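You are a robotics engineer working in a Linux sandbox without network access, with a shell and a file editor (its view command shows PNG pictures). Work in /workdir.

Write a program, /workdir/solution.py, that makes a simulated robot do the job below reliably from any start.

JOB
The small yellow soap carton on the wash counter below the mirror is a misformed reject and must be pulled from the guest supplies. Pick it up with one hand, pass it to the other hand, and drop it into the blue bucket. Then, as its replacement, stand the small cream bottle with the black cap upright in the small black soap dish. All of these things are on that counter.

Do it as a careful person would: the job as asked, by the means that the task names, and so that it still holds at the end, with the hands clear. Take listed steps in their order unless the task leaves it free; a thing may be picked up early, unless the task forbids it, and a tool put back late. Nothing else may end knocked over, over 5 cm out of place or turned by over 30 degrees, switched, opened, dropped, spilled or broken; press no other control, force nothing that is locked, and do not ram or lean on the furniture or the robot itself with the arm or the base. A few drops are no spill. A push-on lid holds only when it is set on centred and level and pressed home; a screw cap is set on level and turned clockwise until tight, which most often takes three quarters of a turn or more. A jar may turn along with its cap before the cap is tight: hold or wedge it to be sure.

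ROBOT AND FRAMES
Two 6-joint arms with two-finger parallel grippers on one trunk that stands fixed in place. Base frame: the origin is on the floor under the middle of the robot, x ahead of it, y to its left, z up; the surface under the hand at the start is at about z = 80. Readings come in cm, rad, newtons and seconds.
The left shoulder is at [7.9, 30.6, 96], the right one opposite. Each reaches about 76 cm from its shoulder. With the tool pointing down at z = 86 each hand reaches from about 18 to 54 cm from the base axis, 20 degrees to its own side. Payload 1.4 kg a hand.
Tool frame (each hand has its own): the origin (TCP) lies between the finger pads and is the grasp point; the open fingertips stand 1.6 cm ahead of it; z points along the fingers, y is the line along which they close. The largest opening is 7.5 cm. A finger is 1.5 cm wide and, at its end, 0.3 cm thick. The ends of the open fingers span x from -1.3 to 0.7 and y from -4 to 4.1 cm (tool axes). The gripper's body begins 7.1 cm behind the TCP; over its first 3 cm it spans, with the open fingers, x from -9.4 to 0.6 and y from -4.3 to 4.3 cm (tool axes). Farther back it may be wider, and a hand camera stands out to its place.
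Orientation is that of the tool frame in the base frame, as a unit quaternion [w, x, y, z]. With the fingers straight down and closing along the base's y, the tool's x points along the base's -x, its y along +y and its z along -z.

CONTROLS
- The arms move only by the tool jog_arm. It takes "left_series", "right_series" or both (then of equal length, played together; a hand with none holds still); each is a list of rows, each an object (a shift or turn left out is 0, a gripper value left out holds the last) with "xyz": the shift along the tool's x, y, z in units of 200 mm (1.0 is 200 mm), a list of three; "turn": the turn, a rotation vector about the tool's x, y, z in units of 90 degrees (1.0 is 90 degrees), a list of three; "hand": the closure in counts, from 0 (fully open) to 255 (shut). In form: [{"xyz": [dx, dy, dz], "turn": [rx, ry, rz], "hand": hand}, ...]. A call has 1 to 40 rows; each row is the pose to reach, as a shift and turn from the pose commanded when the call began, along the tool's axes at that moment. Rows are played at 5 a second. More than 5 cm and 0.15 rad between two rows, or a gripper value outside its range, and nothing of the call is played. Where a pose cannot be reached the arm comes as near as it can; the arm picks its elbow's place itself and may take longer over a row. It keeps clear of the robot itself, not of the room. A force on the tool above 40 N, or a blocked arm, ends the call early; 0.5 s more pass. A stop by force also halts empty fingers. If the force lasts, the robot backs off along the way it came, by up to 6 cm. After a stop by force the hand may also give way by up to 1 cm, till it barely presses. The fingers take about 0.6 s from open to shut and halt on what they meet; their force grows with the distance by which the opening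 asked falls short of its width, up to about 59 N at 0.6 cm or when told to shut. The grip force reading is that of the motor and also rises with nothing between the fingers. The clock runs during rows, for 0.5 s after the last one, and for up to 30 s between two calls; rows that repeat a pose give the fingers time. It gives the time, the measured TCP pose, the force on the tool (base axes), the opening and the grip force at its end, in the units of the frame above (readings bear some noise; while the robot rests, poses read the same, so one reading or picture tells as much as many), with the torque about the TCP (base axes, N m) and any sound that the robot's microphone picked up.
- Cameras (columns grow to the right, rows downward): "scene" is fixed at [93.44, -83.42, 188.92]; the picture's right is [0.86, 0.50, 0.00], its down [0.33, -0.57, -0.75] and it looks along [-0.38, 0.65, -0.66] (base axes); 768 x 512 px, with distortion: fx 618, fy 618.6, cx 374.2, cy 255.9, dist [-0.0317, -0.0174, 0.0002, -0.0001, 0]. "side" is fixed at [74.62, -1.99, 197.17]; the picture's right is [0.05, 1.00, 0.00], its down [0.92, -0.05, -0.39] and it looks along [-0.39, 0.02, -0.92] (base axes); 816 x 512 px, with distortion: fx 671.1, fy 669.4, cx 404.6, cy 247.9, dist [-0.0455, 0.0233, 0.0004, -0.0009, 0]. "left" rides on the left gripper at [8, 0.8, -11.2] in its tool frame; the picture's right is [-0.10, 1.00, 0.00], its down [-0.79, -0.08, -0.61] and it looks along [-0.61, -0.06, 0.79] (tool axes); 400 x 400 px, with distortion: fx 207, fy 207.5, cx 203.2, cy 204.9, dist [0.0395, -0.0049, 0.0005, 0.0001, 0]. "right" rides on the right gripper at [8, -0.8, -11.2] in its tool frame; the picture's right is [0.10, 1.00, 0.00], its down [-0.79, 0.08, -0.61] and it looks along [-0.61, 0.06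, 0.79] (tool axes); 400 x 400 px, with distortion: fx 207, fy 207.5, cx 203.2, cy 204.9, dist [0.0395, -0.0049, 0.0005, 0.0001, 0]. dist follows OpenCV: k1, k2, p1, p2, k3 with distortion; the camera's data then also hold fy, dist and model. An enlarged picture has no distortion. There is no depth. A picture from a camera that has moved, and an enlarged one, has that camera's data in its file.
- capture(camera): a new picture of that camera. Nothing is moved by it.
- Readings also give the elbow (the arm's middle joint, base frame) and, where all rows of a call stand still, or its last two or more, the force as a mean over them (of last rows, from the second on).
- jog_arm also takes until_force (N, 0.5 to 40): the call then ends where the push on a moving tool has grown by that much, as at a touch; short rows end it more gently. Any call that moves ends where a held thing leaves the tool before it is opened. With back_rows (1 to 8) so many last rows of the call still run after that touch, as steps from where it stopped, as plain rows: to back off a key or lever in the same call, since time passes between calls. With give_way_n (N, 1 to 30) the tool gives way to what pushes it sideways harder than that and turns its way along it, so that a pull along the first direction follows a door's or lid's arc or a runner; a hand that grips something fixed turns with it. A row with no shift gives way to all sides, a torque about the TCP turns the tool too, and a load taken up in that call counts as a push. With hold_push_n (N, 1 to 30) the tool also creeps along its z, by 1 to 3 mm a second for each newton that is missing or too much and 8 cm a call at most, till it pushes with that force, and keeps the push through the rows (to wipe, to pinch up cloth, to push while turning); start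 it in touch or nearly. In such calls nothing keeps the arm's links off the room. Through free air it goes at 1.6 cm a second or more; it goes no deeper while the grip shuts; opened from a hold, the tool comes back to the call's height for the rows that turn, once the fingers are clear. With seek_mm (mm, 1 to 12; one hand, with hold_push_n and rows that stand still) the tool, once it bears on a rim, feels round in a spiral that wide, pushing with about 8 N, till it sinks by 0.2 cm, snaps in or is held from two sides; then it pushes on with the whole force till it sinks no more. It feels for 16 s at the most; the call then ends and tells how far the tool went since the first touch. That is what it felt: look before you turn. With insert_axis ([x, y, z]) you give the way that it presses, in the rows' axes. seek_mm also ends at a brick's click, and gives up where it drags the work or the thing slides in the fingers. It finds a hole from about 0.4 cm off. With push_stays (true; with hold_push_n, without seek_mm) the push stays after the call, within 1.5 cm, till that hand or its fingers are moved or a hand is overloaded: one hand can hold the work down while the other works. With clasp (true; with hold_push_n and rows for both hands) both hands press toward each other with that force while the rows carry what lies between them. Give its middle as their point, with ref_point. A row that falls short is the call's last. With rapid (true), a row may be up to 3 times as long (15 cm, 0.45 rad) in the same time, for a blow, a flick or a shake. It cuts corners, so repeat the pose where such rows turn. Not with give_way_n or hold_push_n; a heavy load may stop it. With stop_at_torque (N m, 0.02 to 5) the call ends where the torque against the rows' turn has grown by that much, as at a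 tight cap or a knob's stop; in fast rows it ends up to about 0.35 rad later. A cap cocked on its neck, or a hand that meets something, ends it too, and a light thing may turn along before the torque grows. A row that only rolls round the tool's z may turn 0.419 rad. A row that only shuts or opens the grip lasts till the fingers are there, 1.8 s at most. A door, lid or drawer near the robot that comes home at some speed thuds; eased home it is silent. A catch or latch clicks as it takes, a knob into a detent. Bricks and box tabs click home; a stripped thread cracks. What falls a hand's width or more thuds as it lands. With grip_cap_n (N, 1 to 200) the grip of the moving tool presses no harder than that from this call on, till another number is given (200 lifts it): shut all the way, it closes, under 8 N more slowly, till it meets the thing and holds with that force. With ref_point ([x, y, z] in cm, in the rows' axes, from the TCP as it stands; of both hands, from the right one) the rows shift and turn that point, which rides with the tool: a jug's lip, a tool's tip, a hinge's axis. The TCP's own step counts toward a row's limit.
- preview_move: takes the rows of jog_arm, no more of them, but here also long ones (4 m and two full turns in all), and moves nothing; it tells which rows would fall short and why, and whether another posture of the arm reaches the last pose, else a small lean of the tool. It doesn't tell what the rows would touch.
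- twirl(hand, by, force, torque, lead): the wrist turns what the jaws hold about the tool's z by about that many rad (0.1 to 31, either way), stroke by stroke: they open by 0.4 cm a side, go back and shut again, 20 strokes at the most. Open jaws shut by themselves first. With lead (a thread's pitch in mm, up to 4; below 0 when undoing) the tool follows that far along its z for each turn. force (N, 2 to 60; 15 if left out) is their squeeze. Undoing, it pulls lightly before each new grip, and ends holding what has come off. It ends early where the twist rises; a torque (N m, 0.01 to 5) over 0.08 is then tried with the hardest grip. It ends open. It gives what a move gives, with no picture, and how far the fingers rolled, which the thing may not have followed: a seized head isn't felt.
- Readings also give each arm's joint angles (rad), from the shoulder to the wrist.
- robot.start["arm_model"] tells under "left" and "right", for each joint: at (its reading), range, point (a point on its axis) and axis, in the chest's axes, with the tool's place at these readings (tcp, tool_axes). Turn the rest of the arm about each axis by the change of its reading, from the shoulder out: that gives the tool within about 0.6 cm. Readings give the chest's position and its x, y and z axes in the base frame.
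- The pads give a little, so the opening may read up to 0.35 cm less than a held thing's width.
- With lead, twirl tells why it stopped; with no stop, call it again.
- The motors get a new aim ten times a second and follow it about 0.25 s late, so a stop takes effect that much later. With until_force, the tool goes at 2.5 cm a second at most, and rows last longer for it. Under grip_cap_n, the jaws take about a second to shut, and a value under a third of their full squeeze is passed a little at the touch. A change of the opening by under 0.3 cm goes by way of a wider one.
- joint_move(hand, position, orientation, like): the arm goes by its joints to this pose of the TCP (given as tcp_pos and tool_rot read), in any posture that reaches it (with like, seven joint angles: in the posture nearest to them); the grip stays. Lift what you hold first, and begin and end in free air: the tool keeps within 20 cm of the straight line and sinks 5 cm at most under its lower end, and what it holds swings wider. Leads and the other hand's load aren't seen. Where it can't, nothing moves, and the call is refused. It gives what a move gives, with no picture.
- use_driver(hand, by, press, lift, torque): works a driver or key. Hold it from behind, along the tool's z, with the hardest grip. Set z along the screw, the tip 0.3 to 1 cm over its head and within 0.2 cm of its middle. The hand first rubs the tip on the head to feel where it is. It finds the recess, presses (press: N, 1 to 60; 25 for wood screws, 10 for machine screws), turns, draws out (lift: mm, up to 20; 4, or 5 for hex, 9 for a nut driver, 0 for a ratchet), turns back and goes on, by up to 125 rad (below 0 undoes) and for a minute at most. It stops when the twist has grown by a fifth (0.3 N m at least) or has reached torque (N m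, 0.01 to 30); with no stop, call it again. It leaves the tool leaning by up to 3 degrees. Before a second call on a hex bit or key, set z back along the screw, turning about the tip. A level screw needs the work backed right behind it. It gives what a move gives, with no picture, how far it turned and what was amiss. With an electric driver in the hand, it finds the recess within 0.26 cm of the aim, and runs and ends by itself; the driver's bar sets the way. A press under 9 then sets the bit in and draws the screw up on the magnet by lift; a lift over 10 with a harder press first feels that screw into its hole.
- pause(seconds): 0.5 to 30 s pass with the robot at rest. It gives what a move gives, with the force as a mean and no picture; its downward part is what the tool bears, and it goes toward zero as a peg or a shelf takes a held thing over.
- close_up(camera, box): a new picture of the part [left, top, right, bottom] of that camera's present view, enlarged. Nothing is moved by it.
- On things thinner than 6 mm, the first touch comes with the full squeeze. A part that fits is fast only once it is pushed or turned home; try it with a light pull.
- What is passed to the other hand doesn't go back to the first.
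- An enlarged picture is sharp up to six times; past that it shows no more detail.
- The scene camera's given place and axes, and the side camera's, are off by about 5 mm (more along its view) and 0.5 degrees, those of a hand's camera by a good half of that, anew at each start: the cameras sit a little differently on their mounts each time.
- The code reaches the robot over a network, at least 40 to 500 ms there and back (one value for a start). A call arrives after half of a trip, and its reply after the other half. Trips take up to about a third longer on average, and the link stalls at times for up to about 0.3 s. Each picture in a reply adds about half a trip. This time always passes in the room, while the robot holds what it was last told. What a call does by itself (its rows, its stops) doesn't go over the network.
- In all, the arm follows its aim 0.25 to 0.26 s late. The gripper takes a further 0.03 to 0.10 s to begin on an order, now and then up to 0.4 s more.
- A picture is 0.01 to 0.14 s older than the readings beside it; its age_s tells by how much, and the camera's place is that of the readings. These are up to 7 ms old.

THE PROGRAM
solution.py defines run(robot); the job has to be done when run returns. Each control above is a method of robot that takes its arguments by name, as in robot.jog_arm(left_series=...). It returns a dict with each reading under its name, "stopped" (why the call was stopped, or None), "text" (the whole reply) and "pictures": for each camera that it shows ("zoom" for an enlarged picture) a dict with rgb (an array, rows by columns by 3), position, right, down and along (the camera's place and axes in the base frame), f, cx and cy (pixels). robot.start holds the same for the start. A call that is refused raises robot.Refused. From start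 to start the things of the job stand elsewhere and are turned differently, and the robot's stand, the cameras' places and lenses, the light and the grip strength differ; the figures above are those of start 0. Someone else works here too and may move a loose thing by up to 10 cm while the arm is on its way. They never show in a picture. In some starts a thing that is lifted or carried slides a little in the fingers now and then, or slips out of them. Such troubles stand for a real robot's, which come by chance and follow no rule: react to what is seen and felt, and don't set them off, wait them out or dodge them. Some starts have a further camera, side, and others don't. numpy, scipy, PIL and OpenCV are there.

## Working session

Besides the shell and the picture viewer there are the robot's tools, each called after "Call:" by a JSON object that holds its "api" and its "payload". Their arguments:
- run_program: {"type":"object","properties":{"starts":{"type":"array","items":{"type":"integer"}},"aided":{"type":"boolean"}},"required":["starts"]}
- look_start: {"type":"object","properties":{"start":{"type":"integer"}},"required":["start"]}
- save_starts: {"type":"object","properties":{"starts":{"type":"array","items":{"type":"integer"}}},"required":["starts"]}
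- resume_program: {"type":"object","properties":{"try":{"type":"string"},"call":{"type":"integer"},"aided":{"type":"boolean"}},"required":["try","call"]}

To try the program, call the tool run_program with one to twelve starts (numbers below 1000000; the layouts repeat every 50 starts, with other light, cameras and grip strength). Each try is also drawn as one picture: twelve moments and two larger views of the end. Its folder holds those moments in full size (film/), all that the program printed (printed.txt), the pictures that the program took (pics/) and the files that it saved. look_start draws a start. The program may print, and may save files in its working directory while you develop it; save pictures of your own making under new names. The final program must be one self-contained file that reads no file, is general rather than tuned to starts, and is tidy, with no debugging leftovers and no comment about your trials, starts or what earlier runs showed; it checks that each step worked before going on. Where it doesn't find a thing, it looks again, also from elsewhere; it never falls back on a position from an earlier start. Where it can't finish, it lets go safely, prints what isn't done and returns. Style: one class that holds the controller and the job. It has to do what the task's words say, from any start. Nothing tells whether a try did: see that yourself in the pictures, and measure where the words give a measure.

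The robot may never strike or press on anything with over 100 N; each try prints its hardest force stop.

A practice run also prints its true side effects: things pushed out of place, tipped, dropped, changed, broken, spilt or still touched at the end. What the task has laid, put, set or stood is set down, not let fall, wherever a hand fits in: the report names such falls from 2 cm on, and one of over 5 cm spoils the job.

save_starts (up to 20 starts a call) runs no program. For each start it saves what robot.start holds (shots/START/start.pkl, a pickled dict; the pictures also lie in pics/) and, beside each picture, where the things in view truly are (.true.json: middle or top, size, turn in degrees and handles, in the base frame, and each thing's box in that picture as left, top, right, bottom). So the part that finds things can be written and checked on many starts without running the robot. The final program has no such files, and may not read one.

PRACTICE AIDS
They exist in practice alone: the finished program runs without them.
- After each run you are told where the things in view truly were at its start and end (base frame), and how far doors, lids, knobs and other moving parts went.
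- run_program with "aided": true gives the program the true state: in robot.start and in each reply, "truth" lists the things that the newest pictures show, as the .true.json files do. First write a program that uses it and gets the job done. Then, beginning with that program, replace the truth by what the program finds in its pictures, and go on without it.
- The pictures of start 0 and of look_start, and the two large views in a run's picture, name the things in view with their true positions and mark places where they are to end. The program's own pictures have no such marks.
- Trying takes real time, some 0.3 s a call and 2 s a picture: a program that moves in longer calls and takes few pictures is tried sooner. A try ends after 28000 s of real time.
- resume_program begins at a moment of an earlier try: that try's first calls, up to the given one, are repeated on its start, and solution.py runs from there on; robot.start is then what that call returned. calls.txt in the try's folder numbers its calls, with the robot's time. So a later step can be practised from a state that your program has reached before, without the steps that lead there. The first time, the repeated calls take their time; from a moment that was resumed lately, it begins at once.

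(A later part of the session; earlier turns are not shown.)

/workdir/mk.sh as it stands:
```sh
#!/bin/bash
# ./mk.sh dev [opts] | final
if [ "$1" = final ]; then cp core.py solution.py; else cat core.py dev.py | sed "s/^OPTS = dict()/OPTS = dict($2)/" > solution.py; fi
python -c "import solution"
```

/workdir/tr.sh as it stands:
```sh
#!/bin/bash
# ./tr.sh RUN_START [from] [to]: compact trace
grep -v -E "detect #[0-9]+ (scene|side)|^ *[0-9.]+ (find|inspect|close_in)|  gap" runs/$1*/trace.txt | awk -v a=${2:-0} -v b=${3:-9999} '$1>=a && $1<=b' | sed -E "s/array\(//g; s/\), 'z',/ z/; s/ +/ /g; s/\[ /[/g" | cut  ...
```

View /workdir/runs/015_start2/film.png

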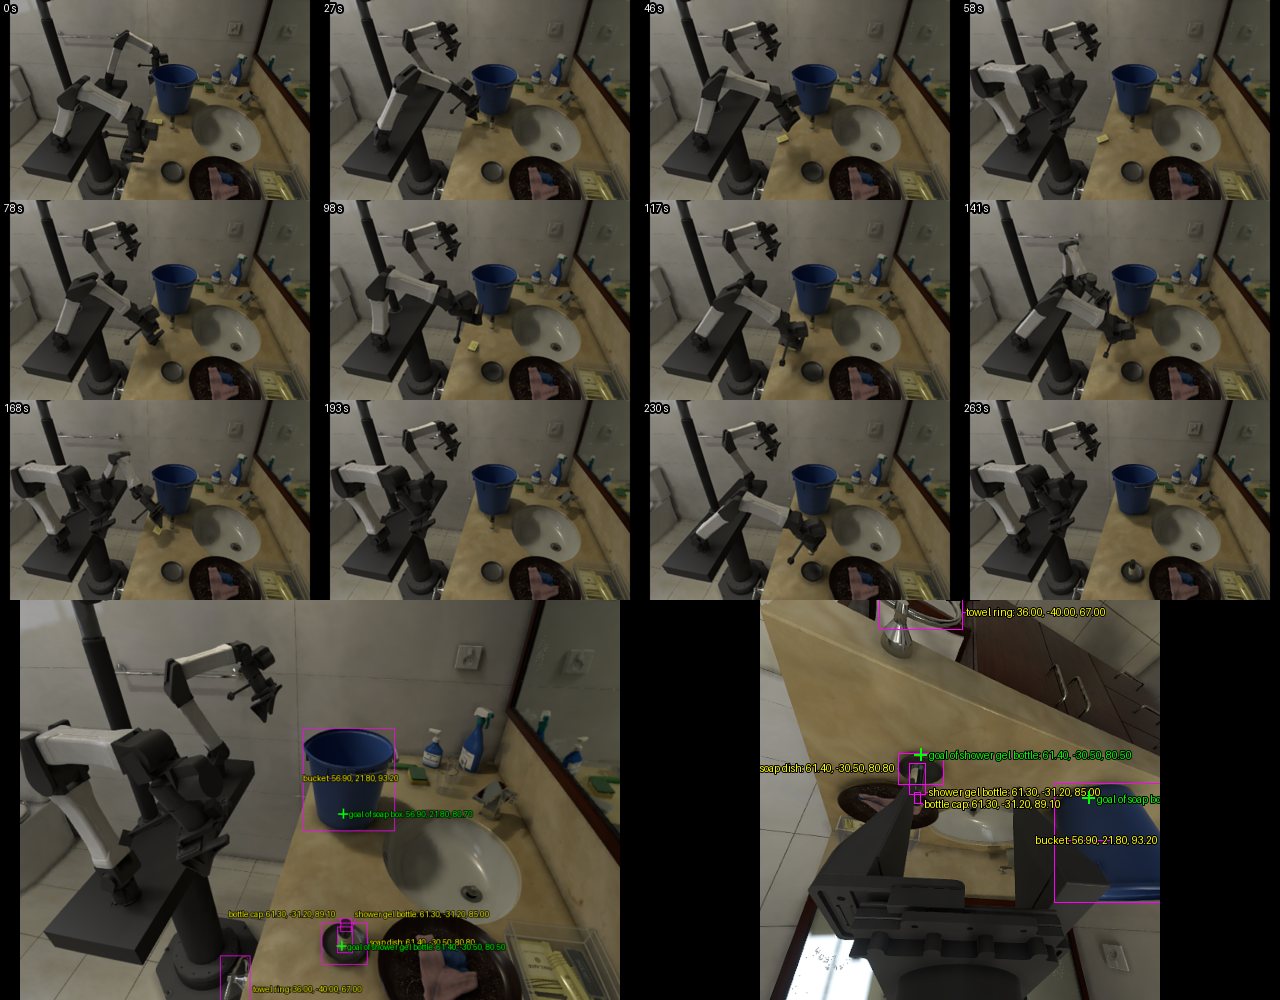

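```bash
cd /workdir; for d in runs/0{08,09,10,11,12,13,15}_start*; do n=$(grep -c 'slipped\|slid' $d/trace.txt); echo "$(basename $d) $(grep -h '!!' $d/trace.txt | sed -E 's/ +/ /g; s/the //g; s/out of//; s/ hand//; s/!!//' | tr '\n' '|' | cut -c1-260)"; done
```

```text
008_start0  127.9  bottle slipped  right|
008_start1  35.2  right arm was stopped: stopped in row 10 (right): held thing left tool; commanded pose is now measured one| 36.7  carton slipped  right|
008_start12  173.9  right does not see bottle where it was| 211.9  thing has moved| 239.8  thing has moved| 250.1  right does not see bottle where it was| 267.4  right does not see bottle where it was| 297.8  thing has moved|
008_start3 
009_start1  43.9  carton slipped  right| 58.7  thing has moved| 61.2  right cannot get at carton| 61.2  right cannot get at carton| 61.2  right cannot get at carton| 61.2  right cannot get at carton|
009_start2  155.5  bottle slipped  right|
009_start4 
009_start5 
009_start6 
009_start7 
009_start8 
009_start9 
010_start10  308.4  bottle does not stand in dish| 318.9  right cannot get at bottle|
010_start11  68.0  bottle slid down in fingers|
010_start13  104.1  thing has moved| 211.9  thing has moved| 270.0  thing has moved| 325.8  thing has moved| 374.7  thing has moved| 424.8  thing has moved| 472.6  thing has moved| 523.1  thing has moved| 573.8  thing has moved| 623.2  thing has moved| 665.7  thing has mo
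010_start14  115.0  thing has moved| 154.4  thing has moved| 229.3  thing has moved| 348.7  thing has moved| 432.5  thing has moved| 727.5  bottle does not stand in dish| 741.0  right cannot get at bottle| 775.8  right does not see bottle where it was| 858.3  right arm ha
011_start1 
011_start10  25.4  thing has moved|
011_start11  35.2  carton slipped  right| 210.0  bottle does not stand in dish|
011_start12  30.3  right does not see carton where it was| 57.1  right does not see carton where it was|
011_start13 
011_start2 
012_start14  53.7  left does not see carton| 70.1  left does not see carton| 89.2  left does not see carton| 102.6  left does not see carton| 116.0  left does not see carton| 138.4  left does not see carton| 151.0  left does not see carton| 169.6  left does not see carton
012_start15 
012_start16  35.0  thing has moved| 55.5  thing has moved| 74.1  thing has moved| 97.0  thing has moved| 114.1  thing has moved| 144.5  thing has moved| 167.9  thing has moved| 188.2  thing has moved|
012_start17  27.7  right does not see carton where it was|
012_start18  146.1  right did not get to its place|
012_start19 
013_start0  57.1  carton slipped  right| 100.6  right shut to 4.1 cm on bottle|
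013_start14  63.0  left does not see carton where it was| 94.8  left does not see carton where it was| 121.7  left does not see carton where it was|
013_start16 
013_start18 
013_start3 
013_start7  33.7  right does not see carton where it was| 160.4  right does not see bottle where it was| 185.2  right does not see bottle where it was| 251.5  bottle slid down in fingers|
015_start0  30.9  right does not see carton where it was| 76.7  carton slipped  right| 123.5  carton slipped  right|
015_start11  169.2  bottle slipped  right|
015_start14  29.9  right does not see carton where it was|
015_start15 
015_start2  46.1  carton slipped  right| 91.0  carton slipped  right|
015_start7 
```

```bash
cd /workdir; for d in runs/0{11,12,13,15}_start*; do echo "$(basename $d)"; grep -E "grasp|  grip " $d/trace.txt | sed -E 's/ +/ /g; s/\(array.*//; s/\[ /[/g' | awk '{ $1=int($1); print }' | sed -E 's/grip \[([^]]*)\] \[[^]]*\] true/\1 T/' | tr '\n' '|' | sed -E 's/\| *([0-9]+) grasp/\n  \1 grasp/g' | grep "right carton" | cut -c1-200; done
```

```text
011_start1
29 grasp right carton|34 0.1 0.05 1.44 T [0.69 -0.55 1.53] tilt 2|44 -0.11 0.07 1.18 T [0.31 -0.21 1.44] tilt 18
011_start10
51 grasp right carton|58 -0.28 -0.07 1.53 T [0.18 -0.02 1.11] tilt 1|74 -0.28 0.1 1.48 T [0.26 0.02 1.28] tilt 34
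011_start11
28 grasp right carton
  62 grasp right carton|68 -0.64 -0. 1.67 T [-0.71 -0.14 1.65] tilt 1|80 -0.72 -0.19 2.04 T [-0.71 0.09 1.83] tilt 18
011_start12
82 grasp right carton|90 -0.07 0.18 2.51 T [-0.89 -0.52 2.61] tilt 1|104 -0.6 -0.02 1.64 T [-0.61 0.08 2.24] tilt 23
011_start13
30 grasp right carton|37 -0.18 -0.01 1.86 T [-0.5 -0.02 1.66] tilt 1|48 -0.2 0.04 1.88 T [-0.67 0.02 1.46] tilt 38
011_start2
28 grasp right carton|35 -0.16 -0.03 1.97 T [0.23 -1.32 2.96] tilt 1|46 -0.22 0.09 1.92 T [0.34 -0.36 2.03] tilt 22
012_start14
23 grasp right carton|29 -0.91 0.15 1.87 T [-0.62 0.15 1.71] tilt 1|34 -0.89 0.12 1.86 T [-0.41 0.05 1.69] tilt 12|64 -0.99 0.11 1.91 T [-0.42 0.15 1.66] tilt 26|80 -0.82 0.1 1.78 T [-0.38 0.03 1.67] 
012_start15
25 grasp right carton|31 -0.81 -0.09 1.72 T [-1.02 0.14 1.14] tilt 1|40 -0.77 0.13 2.18 T [-0.78 -0.06 2.32] tilt 15
012_start16
220 grasp right carton|225 -0.07 -0.08 1.23 T [0.35 -0.33 1.58] tilt 1|235 -0.05 -0.09 1.25 T [0.47 -0.15 1.81] tilt 47
012_start17
55 grasp right carton|61 -0.18 0.08 2.28 T [-0.03 -0.12 1.48] tilt 2|71 0.09 -0.01 2.03 T [-0.11 0.48 1.01] tilt 54
012_start18
41 grasp right carton|47 0.32 -0.01 0.92 T [1.27 -0.46 1.46] tilt 2|56 0.24 0.05 0.95 T [0.71 -0.17 0.95] tilt 19
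012_start19
34 grasp right carton|40 -0.14 0. 1.4  T [0.57 -0.09 1.88] tilt 1|48 -0.19 0.1 1.37 T [0.46 0.23 1.75] tilt 16
013_start0
44 grasp right carton|50 -0.17 -0.01 3.8  T [-0. 0.41 3.67] tilt 45
  180 grasp right carton|186 0.47 -0.02 2.34 T [0.63 0.37 1.64] tilt 90|196 0.3 0.01 2.45 T [0.49 0.57 1.44] tilt 70
013_start14
23 grasp right carton|29 -0.89 0.16 1.82 T [-0.47 0.12 1.63] tilt 2|35 -0.97 0.11 1.88 T [-0.45 0.07 1.63] tilt 26|73 -0.96 0.08 1.76 T [-0.4 0.07 1.6 ] tilt 27|107 -0.84 0.12 1.64 T [-0.39 0.06 1.57]
013_start16
33 grasp right carton|39 -0.2 0. 1.92 T [-0.33 -0.42 2.07] tilt 2|49 -0.63 -0.08 1.89 T [-0.32 -0.4 2.35] tilt 16
013_start18
40 grasp right carton|45 0.1 -0.04 1.19 T [1.04 -0.61 1.84] tilt 3|56 -0.01 0.08 1.31 T [0.26 -0.08 1.16] tilt 17
013_start3
28 grasp right carton|35 -0.75 0.14 1.79 T [-0.32 -0.3 1.65] tilt 2|42 -0.84 0.12 1.78 T [-0.59 -0.16 1.75] tilt 27
013_start7
64 grasp right carton|70 -0.87 -0.11 1.81 T [1.33 -0.28 2.01] tilt 3|77 -0.87 -0.18 1.87 T [0.06 -0.04 1.75] tilt 24
015_start0
63 grasp right carton|69 -0.56 0.11 1.89 T [-0.48 0.46 1.35] tilt 0
  117 grasp right carton
  155 grasp right carton|161 -0.55 -0.01 1.81 T [-0.51 0.12 1.43] tilt 178|173 -0.63 -0.04 1.79 T [-0.75 0.35 1.27] tilt 164
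015_start11
31 grasp right carton|37 -0.83 -0.01 1.52 T [-0.8 -0.07 1.55] tilt 1|49 -0.82 -0.17 1.96 T [-0.87 0.11 1.84] tilt 29
015_start14
52 grasp right carton|57 0.06 -0.01 1.38 T [-0.07 0.12 0.87] tilt 1|75 -0.08 0.14 1.48 T [0.24 0.22 1.67] tilt 18
015_start15
27 grasp right carton|33 -0.79 -0.09 1.74 T [-1.05 0.19 1.2 ] tilt 1|44 -0.95 0.07 1.82 T [-1.06 -0.14 2.18] tilt 19
015_start2
33 grasp right carton|39 -0.17 -0.06 2.04 T [0.21 -1.4 3.01] tilt 1
  77 grasp right carton|83 -0.84 0.02 1.91 T [0.06 -0.5 2.29] tilt 1
  116 grasp right carton|123 -0.83 0.1 1.77 T [-0.17 0.05 1.96] tilt 1|129 -0.98 0.11 1.85 T [-0.29 -0.49 1.98] tilt 35
015_start7
55 grasp right carton|61 -0.65 -0.03 1.76 T [1.95 -0.69 1.88] tilt 4|69 -0.67 -0.13 1.78 T [0.51 -0.14 1.93] tilt 19
```

```bash
cd /workdir; cp core.py core_v4.py; ./mk.sh dev topple=1
```

```text
(no output)
```

Call:
{"api": "run_program", "payload": {"starts": [10,13,14,5], "aided": true}}

```text
start 10: the program ran to its end; ended at 206 s after 70 calls; force stops 0; side effects: gel tipped; picture: runs/016_start10/film.png
truly, at the start (base frame, cm): soap box middle [49.7, -23.2, 80.8], turned -88.0 degrees; bucket middle [60.0, 12.9, 93.2], turned -1.0 degrees; shower gel bottle middle [68.9, -7.6, 84.5], turned 77.0 degrees; soap dish top [64.0, -35.3, 80.5], turned 178.0 degrees; soap dish middle [64.0, -35.3, 80.8], turned 178.0 degrees; towel ring middle [41.0, -50.0, 67.0], turned to 0.0 degrees (shut 0.0, open 100.0); bottle cap middle [68.9, -7.6, 88.6], turned 77.0 degrees; bucket handle middle [59.8, -0.4, 103.8], turned to 93.0 degrees (shut 93.0, open -93.0); squeegee middle [80.3, 46.8, 81.2], turned 90.0 degrees; top drawer middle [68.2, 40.2, 58.0], slid to 0.0 (shut 0.0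, open 38.0)
truly, at the end (base frame, cm): soap box middle [49.7, -23.2, 80.8], turned -89.0 degrees; bucket middle [60.0, 12.9, 93.2], turned -1.0 degrees; shower gel bottle middle [53.7, -23.6, 82.6], turned 32.0 degrees; soap dish top [64.0, -35.3, 80.5], turned 178.0 degrees; bottle cap middle [50.1, -22.0, 83.8], turned 32.0 degrees; soap dish middle [64.0, -35.3, 80.8], turned 178.0 degrees; bucket handle middle [59.8, -0.4, 103.8], turned to 93.0 degrees (shut 93.0, open -93.0); towel ring middle [41.0, -50.0, 67.0], turned to 0.0 degrees (shut 0.0, open 100.0)
truly, parts that move: towel ring turns from 0 (shut) to 100 (open) degrees: 0 at the start, 0 to 0 on the way, 0 at the end; bucket handle turns from 93 (shut) to -93 (open) degrees: 93 at the start, 93 to 93 on the way, 93 at the end; top drawer slides from 0 (shut) to 380 (open) mm: 0 at the start, 0 to 0 on the way, 0 at the end; basin stopper slides from 0 (shut) to 13 (open) mm: 13 at the start, 13 to 13 on the way, 13 at the end
Setback: the right hand cannot get at the bottle
Setback: the right hand cannot get at the bottle
Setback: the right hand cannot get at the bottle
Setback: the right hand cannot get at the bottle
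Setback: the right hand cannot get at the bottle
Setback: the right hand cannot get at the bottle
Setback: the right hand cannot get at the bottle
Setback: the right hand cannot get at the bottle
Setback: the right hand cannot get at the bottle
Setback: the right hand cannot get at the bottle
Setback: the right hand cannot get at the bottle
Setback: the right hand cannot get at the bottle
Not done: stand the bottle in the soap dish
END 80.6 passed True discarded True placed False pics 56

start 13: the program ran to its end; ended at 54 s after 30 calls; force stops 0; side effects: gel tipped; gel was dropped, not set down; shower gel bottle was let fall 5 cm into its place; picture: runs/016_start13/film.png
truly, at the start (base frame, cm): soap box middle [43.2, -6.0, 80.8], turned -168.0 degrees; bucket middle [51.0, 17.2, 93.2], turned -166.0 degrees; shower gel bottle middle [51.2, -10.5, 84.5], turned -83.0 degrees; soap dish top [45.4, -29.4, 80.5], turned 45.0 degrees; soap dish middle [45.4, -29.4, 80.8], turned 45.0 degrees; bucket handle middle [47.9, 30.1, 103.8], turned to 93.0 degrees (shut 93.0, open -93.0); bottle cap middle [51.2, -10.5, 88.6], turned -83.0 degrees; towel ring middle [31.0, -45.0, 67.0], turned to 0.0 degrees (shut 0.0, open 100.0); squeegee middle [70.3, 51.8, 81.2], turned 90.0 degrees; top drawer middle [58.2, 45.2, 58.0], slid to 0.0 (shut 0.0, open 38.0); cleaning cloth middle [78.6, -39.5, 81.8], its own corners [[77.1, -31.4, 80.7], [78.5, -43.7, 81.4], [78.6, -38.8, 83.1], [78.0, -34.6, 80.9]], 35% lying open; round tray middle [79.2, -39.5, 81.5], turned -90.0 degrees; sponge middle [79.0, 44.0, 81.6]
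truly, at the end (base frame, cm): soap box middle [43.2, -6.0, 80.8], turned -168.0 degrees; bucket middle [51.0, 17.2, 93.2], turned -166.0 degrees; shower gel bottle middle [52.2, -7.2, 81.6], turned 174.0 degrees; soap dish top [45.4, -29.4, 80.5], turned 45.0 degrees; bottle cap middle [52.6, -3.1, 81.5], turned 174.0 degrees; soap dish middle [45.4, -29.4, 80.8], turned 45.0 degrees; bucket handle middle [47.9, 30.1, 103.8], turned to 93.0 degrees (shut 93.0, open -93.0); cleaning cloth middle [78.6, -39.5, 81.8], its own corners [[77.1, -31.4, 80.7], [78.5, -43.7, 81.4], [78.6, -38.8, 83.1], [78.0, -34.6, 80.9]], 35% lying open; round tray middle [79.2, -39.5, 81.5], turned -90.0 degrees
truly, parts that move: bucket handle turns from 93 (shut) to -93 (open) degrees: 93 at the start, 93 to 93 on the way, 93 at the end; towel ring turns from 0 (shut) to 100 (open) degrees: 0 at the start, 0 to 0 on the way, 0 at the end; top drawer slides from 0 (shut) to 380 (open) mm: 0 at the start, 0 to 0 on the way, 0 at the end
e, lambda t: curve(t, bends[order[0]]), 1.4 if upright else 2.1 if side in self.held else 3.0)
    ~~~~~~~~~~~^^^^^^^^^^^^^^^^^^^^^^^^^^^^^^^^^^^^^^^^^^^^^^^^^^^^^^^^^^^^^^^^^^^^^^^^^^^^^^^^^^^^^^^^^^^^^^^^^^
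  File "solution.py", line 827, in follow
    self.jog(side, [{"xyz": s.tolist(), "turn": t.tolist()} for s, t in zip(shifts, turns)])
    ~~~~~~~~^^^^^^^^^^^^^^^^^^^^^^^^^^^^^^^^^^^^^^^^^^^^^^^^^^^^^^^^^^^^^^^^^^^^^^^^^^^^^^^^
  File "solution.py", line 793, in jog
    raise RuntimeError(f"the {name} slipped out of the {hand} hand")
RuntimeError: the bottle slipped out of the right hand

END 51.6 passed True discarded True placed False pics 20

start 14: the program ran to its end; ended at 196 s after 91 calls; force stops 0; side effects: none; picture: runs/016_start14/film.png
truly, at the start (base frame, cm): soap box middle [44.9, -14.8, 80.8], turned -96.0 degrees; bucket middle [55.6, 16.5, 93.2], turned 86.0 degrees; shower gel bottle middle [58.8, -13.2, 84.5], turned -15.0 degrees; soap dish top [54.2, -29.1, 80.5], turned 87.0 degrees; soap dish middle [54.2, -29.1, 80.8], turned 87.0 degrees; bottle cap middle [58.8, -13.2, 88.6], turned -15.0 degrees; towel ring middle [36.0, -45.0, 67.0], turned to 0.0 degrees (shut 0.0, open 100.0); bucket handle middle [68.8, 15.6, 103.8], turned to 93.0 degrees (shut 93.0, open -93.0)
truly, at the end (base frame, cm): soap box middle [44.7, -14.8, 80.8], turned -93.0 degrees; bucket middle [55.6, 16.5, 93.2], turned 86.0 degrees; shower gel bottle middle [54.7, -28.6, 85.0], turned -82.0 degrees; soap dish top [54.2, -29.1, 80.5], turned 87.0 degrees; bottle cap middle [54.7, -28.6, 89.1], turned -82.0 degrees; soap dish middle [54.2, -29.1, 80.8], turned 87.0 degrees; towel ring middle [36.0, -45.0, 67.0], turned to 0.0 degrees (shut 0.0, open 100.0)
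truly, parts that move: towel ring turns from 0 (shut) to 100 (open) degrees: 0 at the start, 0 to 0 on the way, 0 at the end; bucket handle turns from 93 (shut) to -93 (open) degrees: 93 at the start, 93 to 93 on the way, 93 at the end; right cupboard door turns from 0 (shut) to 100 (open) degrees: 0 at the start, 0 to 0 on the way, 0 at the end; basin stopper slides from 0 (shut) to 13 (open) mm: 13 at the start, 13 to 13 on the way, 13 at the end
END 195.7 passed True discarded True placed True pics 46

start 5: the program ran to its end; ended at 261 s after 89 calls; force stops 0; side effects: gel tipped; picture: runs/016_start5/film.png
truly, at the start (base frame, cm): soap box middle [54.4, -4.4, 80.8], turned 51.0 degrees; bucket middle [54.5, 24.1, 93.2], turned -17.0 degrees; shower gel bottle middle [50.0, 2.4, 84.5], turned -76.0 degrees; soap dish top [58.8, -19.3, 80.5], turned 78.0 degrees; soap dish middle [58.8, -19.3, 80.8], turned 78.0 degrees; towel ring middle [36.0, -40.0, 67.0], turned to 0.0 degrees (shut 0.0, open 100.0); bottle cap middle [50.0, 2.4, 88.6], turned -76.0 degrees; bucket handle middle [50.7, 11.4, 103.8], turned to 93.0 degrees (shut 93.0, open -93.0); squeegee middle [75.3, 56.8, 81.2], turned 90.0 degrees; top drawer middle [63.2, 50.2, 58.0], slid to 0.0 (shut 0.0, open 38.0); cleaning cloth middle [83.6, -34.5, 81.8], its own corners [[82.1, -26.4, 80.7], [83.5, -38.7, 81.4], [83.6, -33.8, 83.1], [83.0, -29.6, 80.9]], 35% lying open
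truly, at the end (base frame, cm): soap box middle [54.8, -4.5, 80.8], turned 52.0 degrees; bucket middle [54.5, 24.1, 93.2], turned -17.0 degrees; shower gel bottle middle [48.5, 6.2, 81.6], turned 104.0 degrees; soap dish top [58.8, -19.3, 80.5], turned 78.0 degrees; soap dish middle [58.8, -19.3, 80.8], turned 78.0 degrees; towel ring middle [36.0, -40.0, 67.0], turned to 0.0 degrees (shut 0.0, open 100.0); bucket handle middle [50.7, 11.4, 103.8], turned to 93.0 degrees (shut 93.0, open -93.0)
truly, parts that move: towel ring turns from 0 (shut) to 100 (open) degrees: 0 at the start, 0 to 0 on the way, 0 at the end; bucket handle turns from 93 (shut) to -93 (open) degrees: 93 at the start, 93 to 93 on the way, 93 at the end; top drawer slides from 0 (shut) to 380 (open) mm: 0 at the start, 0 to 0 on the way, 0 at the end
Setback: the right hand cannot get at the bottle
Setback: the right hand cannot get at the bottle
Setback: the right hand cannot get at the bottle
Setback: the right hand cannot get at the bottle
Setback: the right hand cannot get at the bottle
Setback: the right hand cannot get at the bottle
Setback: the right hand cannot get at the bottle
Setback: the right hand cannot get at the bottle
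Setback: the right hand cannot get at the bottle
Setback: the right hand cannot get at the bottle
Setback: the right hand cannot get at the bottle
Setback: the right hand cannot get at the bottle
Not done: stand the bottle in the soap dish
END 261.1 passed True discarded True placed False pics 66
```

```bash
cd /workdir; ./tr.sh 016_start13 | tail -12; echo; ./tr.sh 016_start5 45 200 | cut -c1-130
```

```text
 35.4 move right at [48.75 -9.63 85.17] off [0.06 -0.04 -0.05] 0.5 F [-2.1 -0.3 2.1]
 35.4 fit #17 right bottle 0.73 [52.05 -10.84 84.64] err [0.85 -0.34 0.14] swing [0.5 -0.2 0. ]
 38.5 move right at [51.79 -10.68 84.19] off [-0.06 0.08 0.05] 0.3 F [-4.3 -1.5 1.3]
 38.5 fit #18 right bottle 0.66 [51.88 -10.66 84.71] err [0.68 -0.16 0.21] swing [-0. -0.4 -0. ]
 38.5 grasp right bottle ([51.88, -10.66, 84.71] z [0. , -0.02, 1. ])) 3.1
 45.8 move right at [51.63 -10.84 87.46] off [-0.38 -0.28 -0.78] 1.4 F [0.6 0.5 -2.6]
 45.8 fit #19 right bottle 0.42 [51.74 -10.85 87.82] err [0.84 -0.15 0.12] swing [-1.3 -2.5 -0. ]
 45.8 fit #19 right bottle 0.42 [51.74 -10.86 87.82] err [0.84 -0.16 0.12] swing [-1.3 -2.4 -0. ]
 45.8 grip [-0.31 0.03 -0.22] [-25. -139. 8.] true [0.4 -0.12 -0.66] tilt 2
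 45.8 travel right ([51.9 , -19.22, 87.69] z [0.59, 0.17, -0.79]))
 51.6 reply stopped in row 10 (right hand): the held thing left the tool; the commanded pose is now the measured one None 7.5 0.32
 51.6 !! the bottle slipped out of the right hand

 46.8 move right at [49.6 3.98 85.29] off [-0.12 0.1 -0.42] 0.5 F [4.7 3.8 -0.9]
 48.6 move right at [49.61 3.77 85.37] off [-0.11 -0.11 -0.34] 0.5 F [1. 2.6 -2.5]
 50.4 move right at [49.68 3.81 85.92] off [-0.04 -0.07 0.21] 0.3 F [2.4 1. -1.2]
 50.4 fit #22 right bottle 0.57 [49.79 4.19 86.29] err [-0.21 1.79 1.79] swing [0.4 -0.2 0. ]
 50.4 grasp right bottle ([49.79, 4.18, 86.29] z [-0.07, -0.04, 1. ])) 3.1
 56.4 move right at [49.46 3.7 89.46] off [-0.26 -0.21 -0.66] 0.8 F [0.3 -0.3 -3. ]
 56.4 fit #23 right bottle 0.57 [49.35 4.12 89.64] err [-0.15 1.82 1.84] swing [-1.9 0.3 -0.1]
 56.4 fit #23 right bottle 0.57 [49.35 4.11 89.64] err [-0.15 1.81 1.84] swing [-2. 0.2 -0.1]
 56.4 grip [-0.39 0.2 0.18] [83. -109. -38.] true [2.15 -0.31 0.07] tilt 1
 56.4 travel right ([51.68, 0.48, 87.7 ] z [0.8 , -0.36, -0.47]))
 74.0 move right at [52.31 1.11 85.59] off [0.63 0.63 0.89] 2.7 F [-0.7 -0.3 3. ]
 75.8 TOPPLED
 75.8 open right 7.5
 79.5 move right at [44.77 3.78 87.05] off [-0.11 -0.5 -0.95] 2.0 F [0.8 -0.7 -1.4]
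 79.5 travel left ([24., 42., 106.] z [0.43, 0. , -0.9 ]))
 79.5 travel right ([32., -32., 106.] z [0.41, 0.15, -0.9 ]))
 87.7 detect #26 right bottle 0.40 [50.58 8.42 81.55] err [2.08 2.22 -0.05] swing [-0.3 -0.3 -0. ]
 87.7 pick right bottle
 87.7 travel left ([24., 42., 106.] z [0.43, 0. , -0.9 ]))
 87.7 open right 5.4
 100.6 !! the right hand cannot get at the bottle
 100.6 travel left ([24., 42., 106.] z [0.43, 0. , -0.9 ]))
 100.6 travel right ([32., -32., 106.] z [0.41, 0.15, -0.9 ]))
 100.6 detect #29 right bottle 0.39 [50.41 8.3 81.52] err [1.91 2.1 -0.08] swing [-0.2 -0.6 -0. ]
 100.6 pick right bottle
 100.6 travel left ([24., 42., 106.] z [0.43, 0. , -0.9 ]))
 100.6 open right 5.4
 100.6 !! the right hand cannot get at the bottle
 100.6 travel left ([24., 42., 106.] z [0.43, 0. , -0.9 ]))
 100.6 travel right ([32., -32., 106.] z [0.41, 0.15, -0.9 ]))
 100.6 detect #32 right bottle 0.41 [50.46 8.31 81.52] err [1.96 2.11 -0.08] swing [-0.2 -0.5 0. ]
 100.6 pick right bottle
 100.6 travel left ([24., 42., 106.] z [0.43, 0. , -0.9 ]))
 100.6 open right 5.4
 100.6 !! the right hand cannot get at the bottle
 100.6 travel left ([24., 42., 106.] z [0.43, 0. , -0.9 ]))
 100.6 travel right ([32., -32., 106.] z [0.41, 0.15, -0.9 ]))
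 100.6 detect #35 right bottle 0.42 [50.47 8.44 81.51] err [1.97 2.24 -0.09] swing [-0.3 -0.6 0. ]
 100.6 pick right bottle
 100.6 travel left ([24., 42., 106.] z [0.43, 0. , -0.9 ]))
 100.6 open right 5.4
 100.6 !! the right hand cannot get at the bottle
 100.6 travel left ([24., 42., 106.] z [0.43, 0. , -0.9 ]))
 100.6 travel right ([32., -32., 106.] z [0.41, 0.15, -0.9 ]))
 100.6 detect #38 right bottle 0.40 [50.64 8.52 81.51] err [2.14 2.32 -0.09] swing [-0.3 -0.2 -0. ]
 100.6 pick right bottle
 100.6 travel left ([24., 42., 106.] z [0.43, 0. , -0.9 ]))
 100.6 open right 5.4
 100.6 !! the right hand cannot get at the bottle
 100.6 travel left ([24., 42., 106.] z [0.43, 0. , -0.9 ]))
 100.6 travel right ([32., -32., 106.] z [0.41, 0.15, -0.9 ]))
 100.6 detect #41 right bottle 0.42 [50.58 8.45 81.54] err [2.08 2.25 -0.06] swing [-0.2 -0.2 -0. ]
 100.6 pick right bottle
 100.6 travel left ([24., 42., 106.] z [0.43, 0. , -0.9 ]))
 100.6 open right 5.4
 100.6 !! the right hand cannot get at the bottle
 100.6 travel left ([24., 42., 106.] z [0.43, 0. , -0.9 ]))
 100.6 travel right ([32., -32., 106.] z [0.41, 0.15, -0.9 ]))
 100.6 detect #44 right bottle 0.39 [50.7 8.39 81.56] err [2.2 2.19 -0.04] swing [-0.1 0.1 -0. ]
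 100.6 pick right bottle
 100.6 travel left ([24., 42., 106.] z [0.43, 0. , -0.9 ]))
 100.6 open right 5.4
 100.6 !! the right hand cannot get at the bottle
 100.6 travel left ([24., 42., 106.] z [0.43, 0. , -0.9 ]))
 100.6 travel right ([32., -32., 106.] z [0.41, 0.15, -0.9 ]))
 100.6 detect #47 right bottle 0.40 [50.48 8.08 81.56] err [1.98 1.88 -0.04] swing [-0. -0.2 -0. ]
 100.6 pick right bottle
 100.6 travel left ([24., 42., 106.] z [0.43, 0. , -0.9 ]))
 100.6 open right 5.4
 100.6 !! the right hand cannot get at the bottle
 100.6 travel left ([24., 42., 106.] z [0.43, 0. , -0.9 ]))
 100.6 travel right ([32., -32., 106.] z [0.41, 0.15, -0.9 ]))
 100.6 detect #50 right bottle 0.40 [50.57 8.22 81.55] err [2.07 2.02 -0.05] swing [-0. -0. 0.]
 100.6 pick right bottle
 100.6 travel left ([24., 42., 106.] z [0.43, 0. , -0.9 ]))
 100.6 open right 5.4
 100.6 !! the right hand cannot get at the bottle
 100.6 travel left ([24., 42., 106.] z [0.43, 0. , -0.9 ]))
 100.6 travel right ([32., -32., 106.] z [0.41, 0.15, -0.9 ]))
 100.6 detect #53 right bottle 0.39 [50.8 8.98 81.52] err [2.3 2.78 -0.08] swing [-0.6 -0.2 -0. ]
 100.6 pick right bottle
 100.6 travel left ([24., 42., 106.] z [0.43, 0. , -0.9 ]))
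 100.6 open right 5.4
 100.6 travel right ([49.14, 5.38, 88.71] z [0.69, 0.3 , -0.66]))
```

View /workdir/runs/016_start5/film.png

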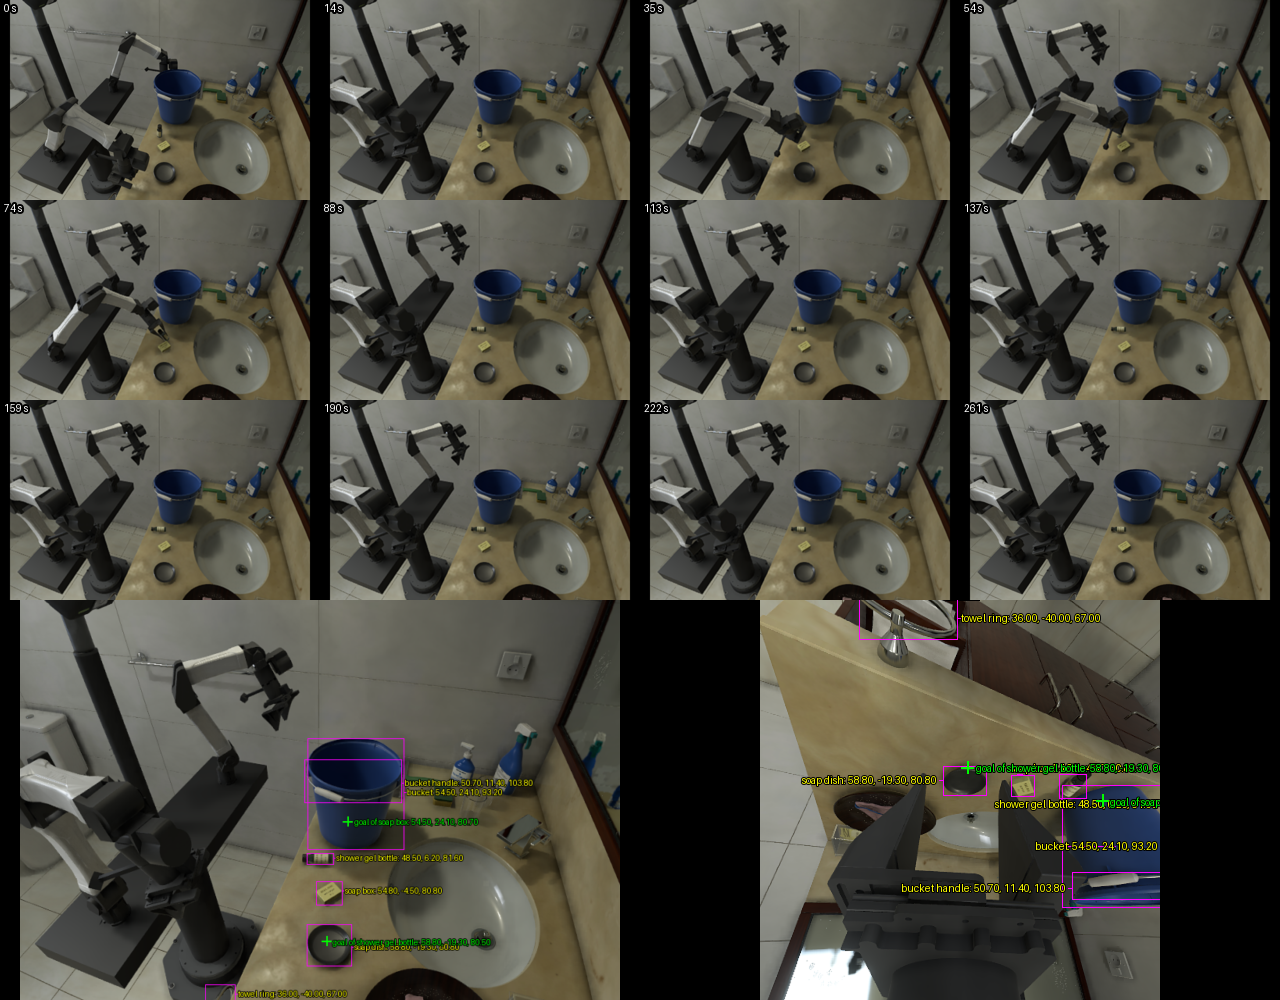

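```bash
cd /workdir; cat mock.py; cat ed.py
```

```text
from mc_c import *
import io,contextlib
from multiprocessing import Pool
class Mock(Job):
    def follow(s,side,path,pace):
        Q=path(eased(30));(P,R),_=forward(side,Q);s.worst=min(s.worst,float(slack(Q).min()))
        if side in s.held and s.held[side][0]=='bottle': s.high=max(s.high,float(compose((P,R),s.held[side][1])[0][:,2].max()))
        s.pose[side]=P[-1],R[-1]
    def jog(s,side,rows,**k):
        h=rows[-1].get('hand')
        if h is not None: s.gap[side]=OPEN*(1-h/255) if h<255 else s._w;s.heard='thud'
    def grasp(s,side,name,pose,width):
        s._w=width;super().grasp(side,name,pose,width);s.log.append(side[0].upper()+name[0])
    def survey(s,names=('bucket','dish','bottle','carton'),hands=()):
        if getattr(s,'gone',0) and 'carton' in s.lost: return set(s.things)-{'carton'}
        for n in names:
            if n in s.things: s.lost.discard(n)
        return set(s.things)
    def sight(s,side,name,reach=0): return s.things[name]
    def inspect(s,side): pass
    def picture(s,c): return None
    def view(s,*a): return None
    def fit(s,v,n,pose,*a): return 1,pose,pose
    def set_down(s,side):
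        n=s.held[side][0];super().set_down(side);s.log.append('up' if standing(n,s.things[n]) else 'lay')
    def drop(s):
        s.meet=compose(s.pose['left'],s.held['left'][1])[0];s.gone=1;super().drop()
def make(s):
    j=scene(s);j.__class__=Mock;j.log=[];j.worst=9;j.high=0;j.ready=True;j.meet=np.zeros(3);return j
def one(a):
    mode,s,k=a;rng=np.random.default_rng([s,k]);j=make(s);t=time.time()
    if mode=='moved': n=('carton','carton','bottle','dish')[k%4];j.things[n]=moved(j,n,rng)
    if mode=='lying':
        del j.things['carton'];j.passed=j.discarded=True;u=rng.uniform(0,.8)
        j.things['bottle']=(1-u)*j.things['bottle'][0]+u*j.things['dish'][0],np.eye(3);j.edge+=3
        p=moved(j,'bottle',rng,4,9)[0];j.things['bottle']=np.r_[p[:2],81.55],turn('z',rng.uniform(0,6.3))@turn('y',np.pi/2)
        if distance(thing_balls('bottle',j.things['bottle'])[:,:3],'dish',j.things['dish']).min()<1.7: return None
    if mode=='left':
        j.stand_bottle=lambda:setattr(j,'placed',True)
        j.pick('right','carton');j.hand_over();j.recover();c=compose(j.pose['left'],j.held['left'][1])[0];j.held={};j.log=[]
        j.things['carton']=np.r_[c[:2],80.85],turn('z',rng.uniform(0,6.3));j.things['carton']=moved(j,'carton',rng,0,7)
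    info={n:(p[0][:2].round().tolist(),round(np.degrees(bearing(p[1][:,2 if n=='bottle' else 0])))) for n,p in j.things.items()}
    out=io.StringIO()
    with contextlib.redirect_stdout(out): j.run()
    return dict(s=s,k=k,ok=j.placed,log=j.log,said=sorted(set(out.getvalue().splitlines())),info=info,worst=j.worst,high=j.high,meet=j.meet,t=time.time()-t)
if __name__=='__main__':
    mode=sys.argv[1];n=int(sys.argv[2])
    with Pool(2) as pool: R=[r for r in pool.map(one,[(mode,s,k) for s in range(20) for k in range(n)],1) if r]
    from collections import Counter
    print(mode,'ok',sum(r['ok'] for r in R),'of',len(R),'time %.1f'%np.mean([r['t'] for r in R]),'worst slack %.1f'%min(r['worst'] for r in R),'high',np.percentile([r['high'] for r in R],[50,90,100]))
    print(Counter(' '.join(r['log']) for r in R if r['ok']).most_common(8));print(Counter(x for r in R for x in r['said'] if 'Not done' not in x))
    for r in [r for r in R if not r['ok']][:12]: print(r['s'],r['k'],r['info'],' '.join(r['log'][:8]),[x[9:] for x in r['said'] if 'Not done' not in x])
    if mode=='plain': print(np.array([r['meet'] for r in R]).round().tolist())
class Ed:
    def __init__(s,f='core.py'): s.f=f; s.s=open(f).read()
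    def rep(s,a,b):
        assert s.s.count(a)>=1,a
        s.s=s.s.replace(a,b)
    def span(s,a,b,new):
        i=s.s.index(a);k=s.s.index(b,i+1);s.s=s.s[:i]+new+s.s[k:]
    def save(s): open(s.f,'w').write(s.s)
```

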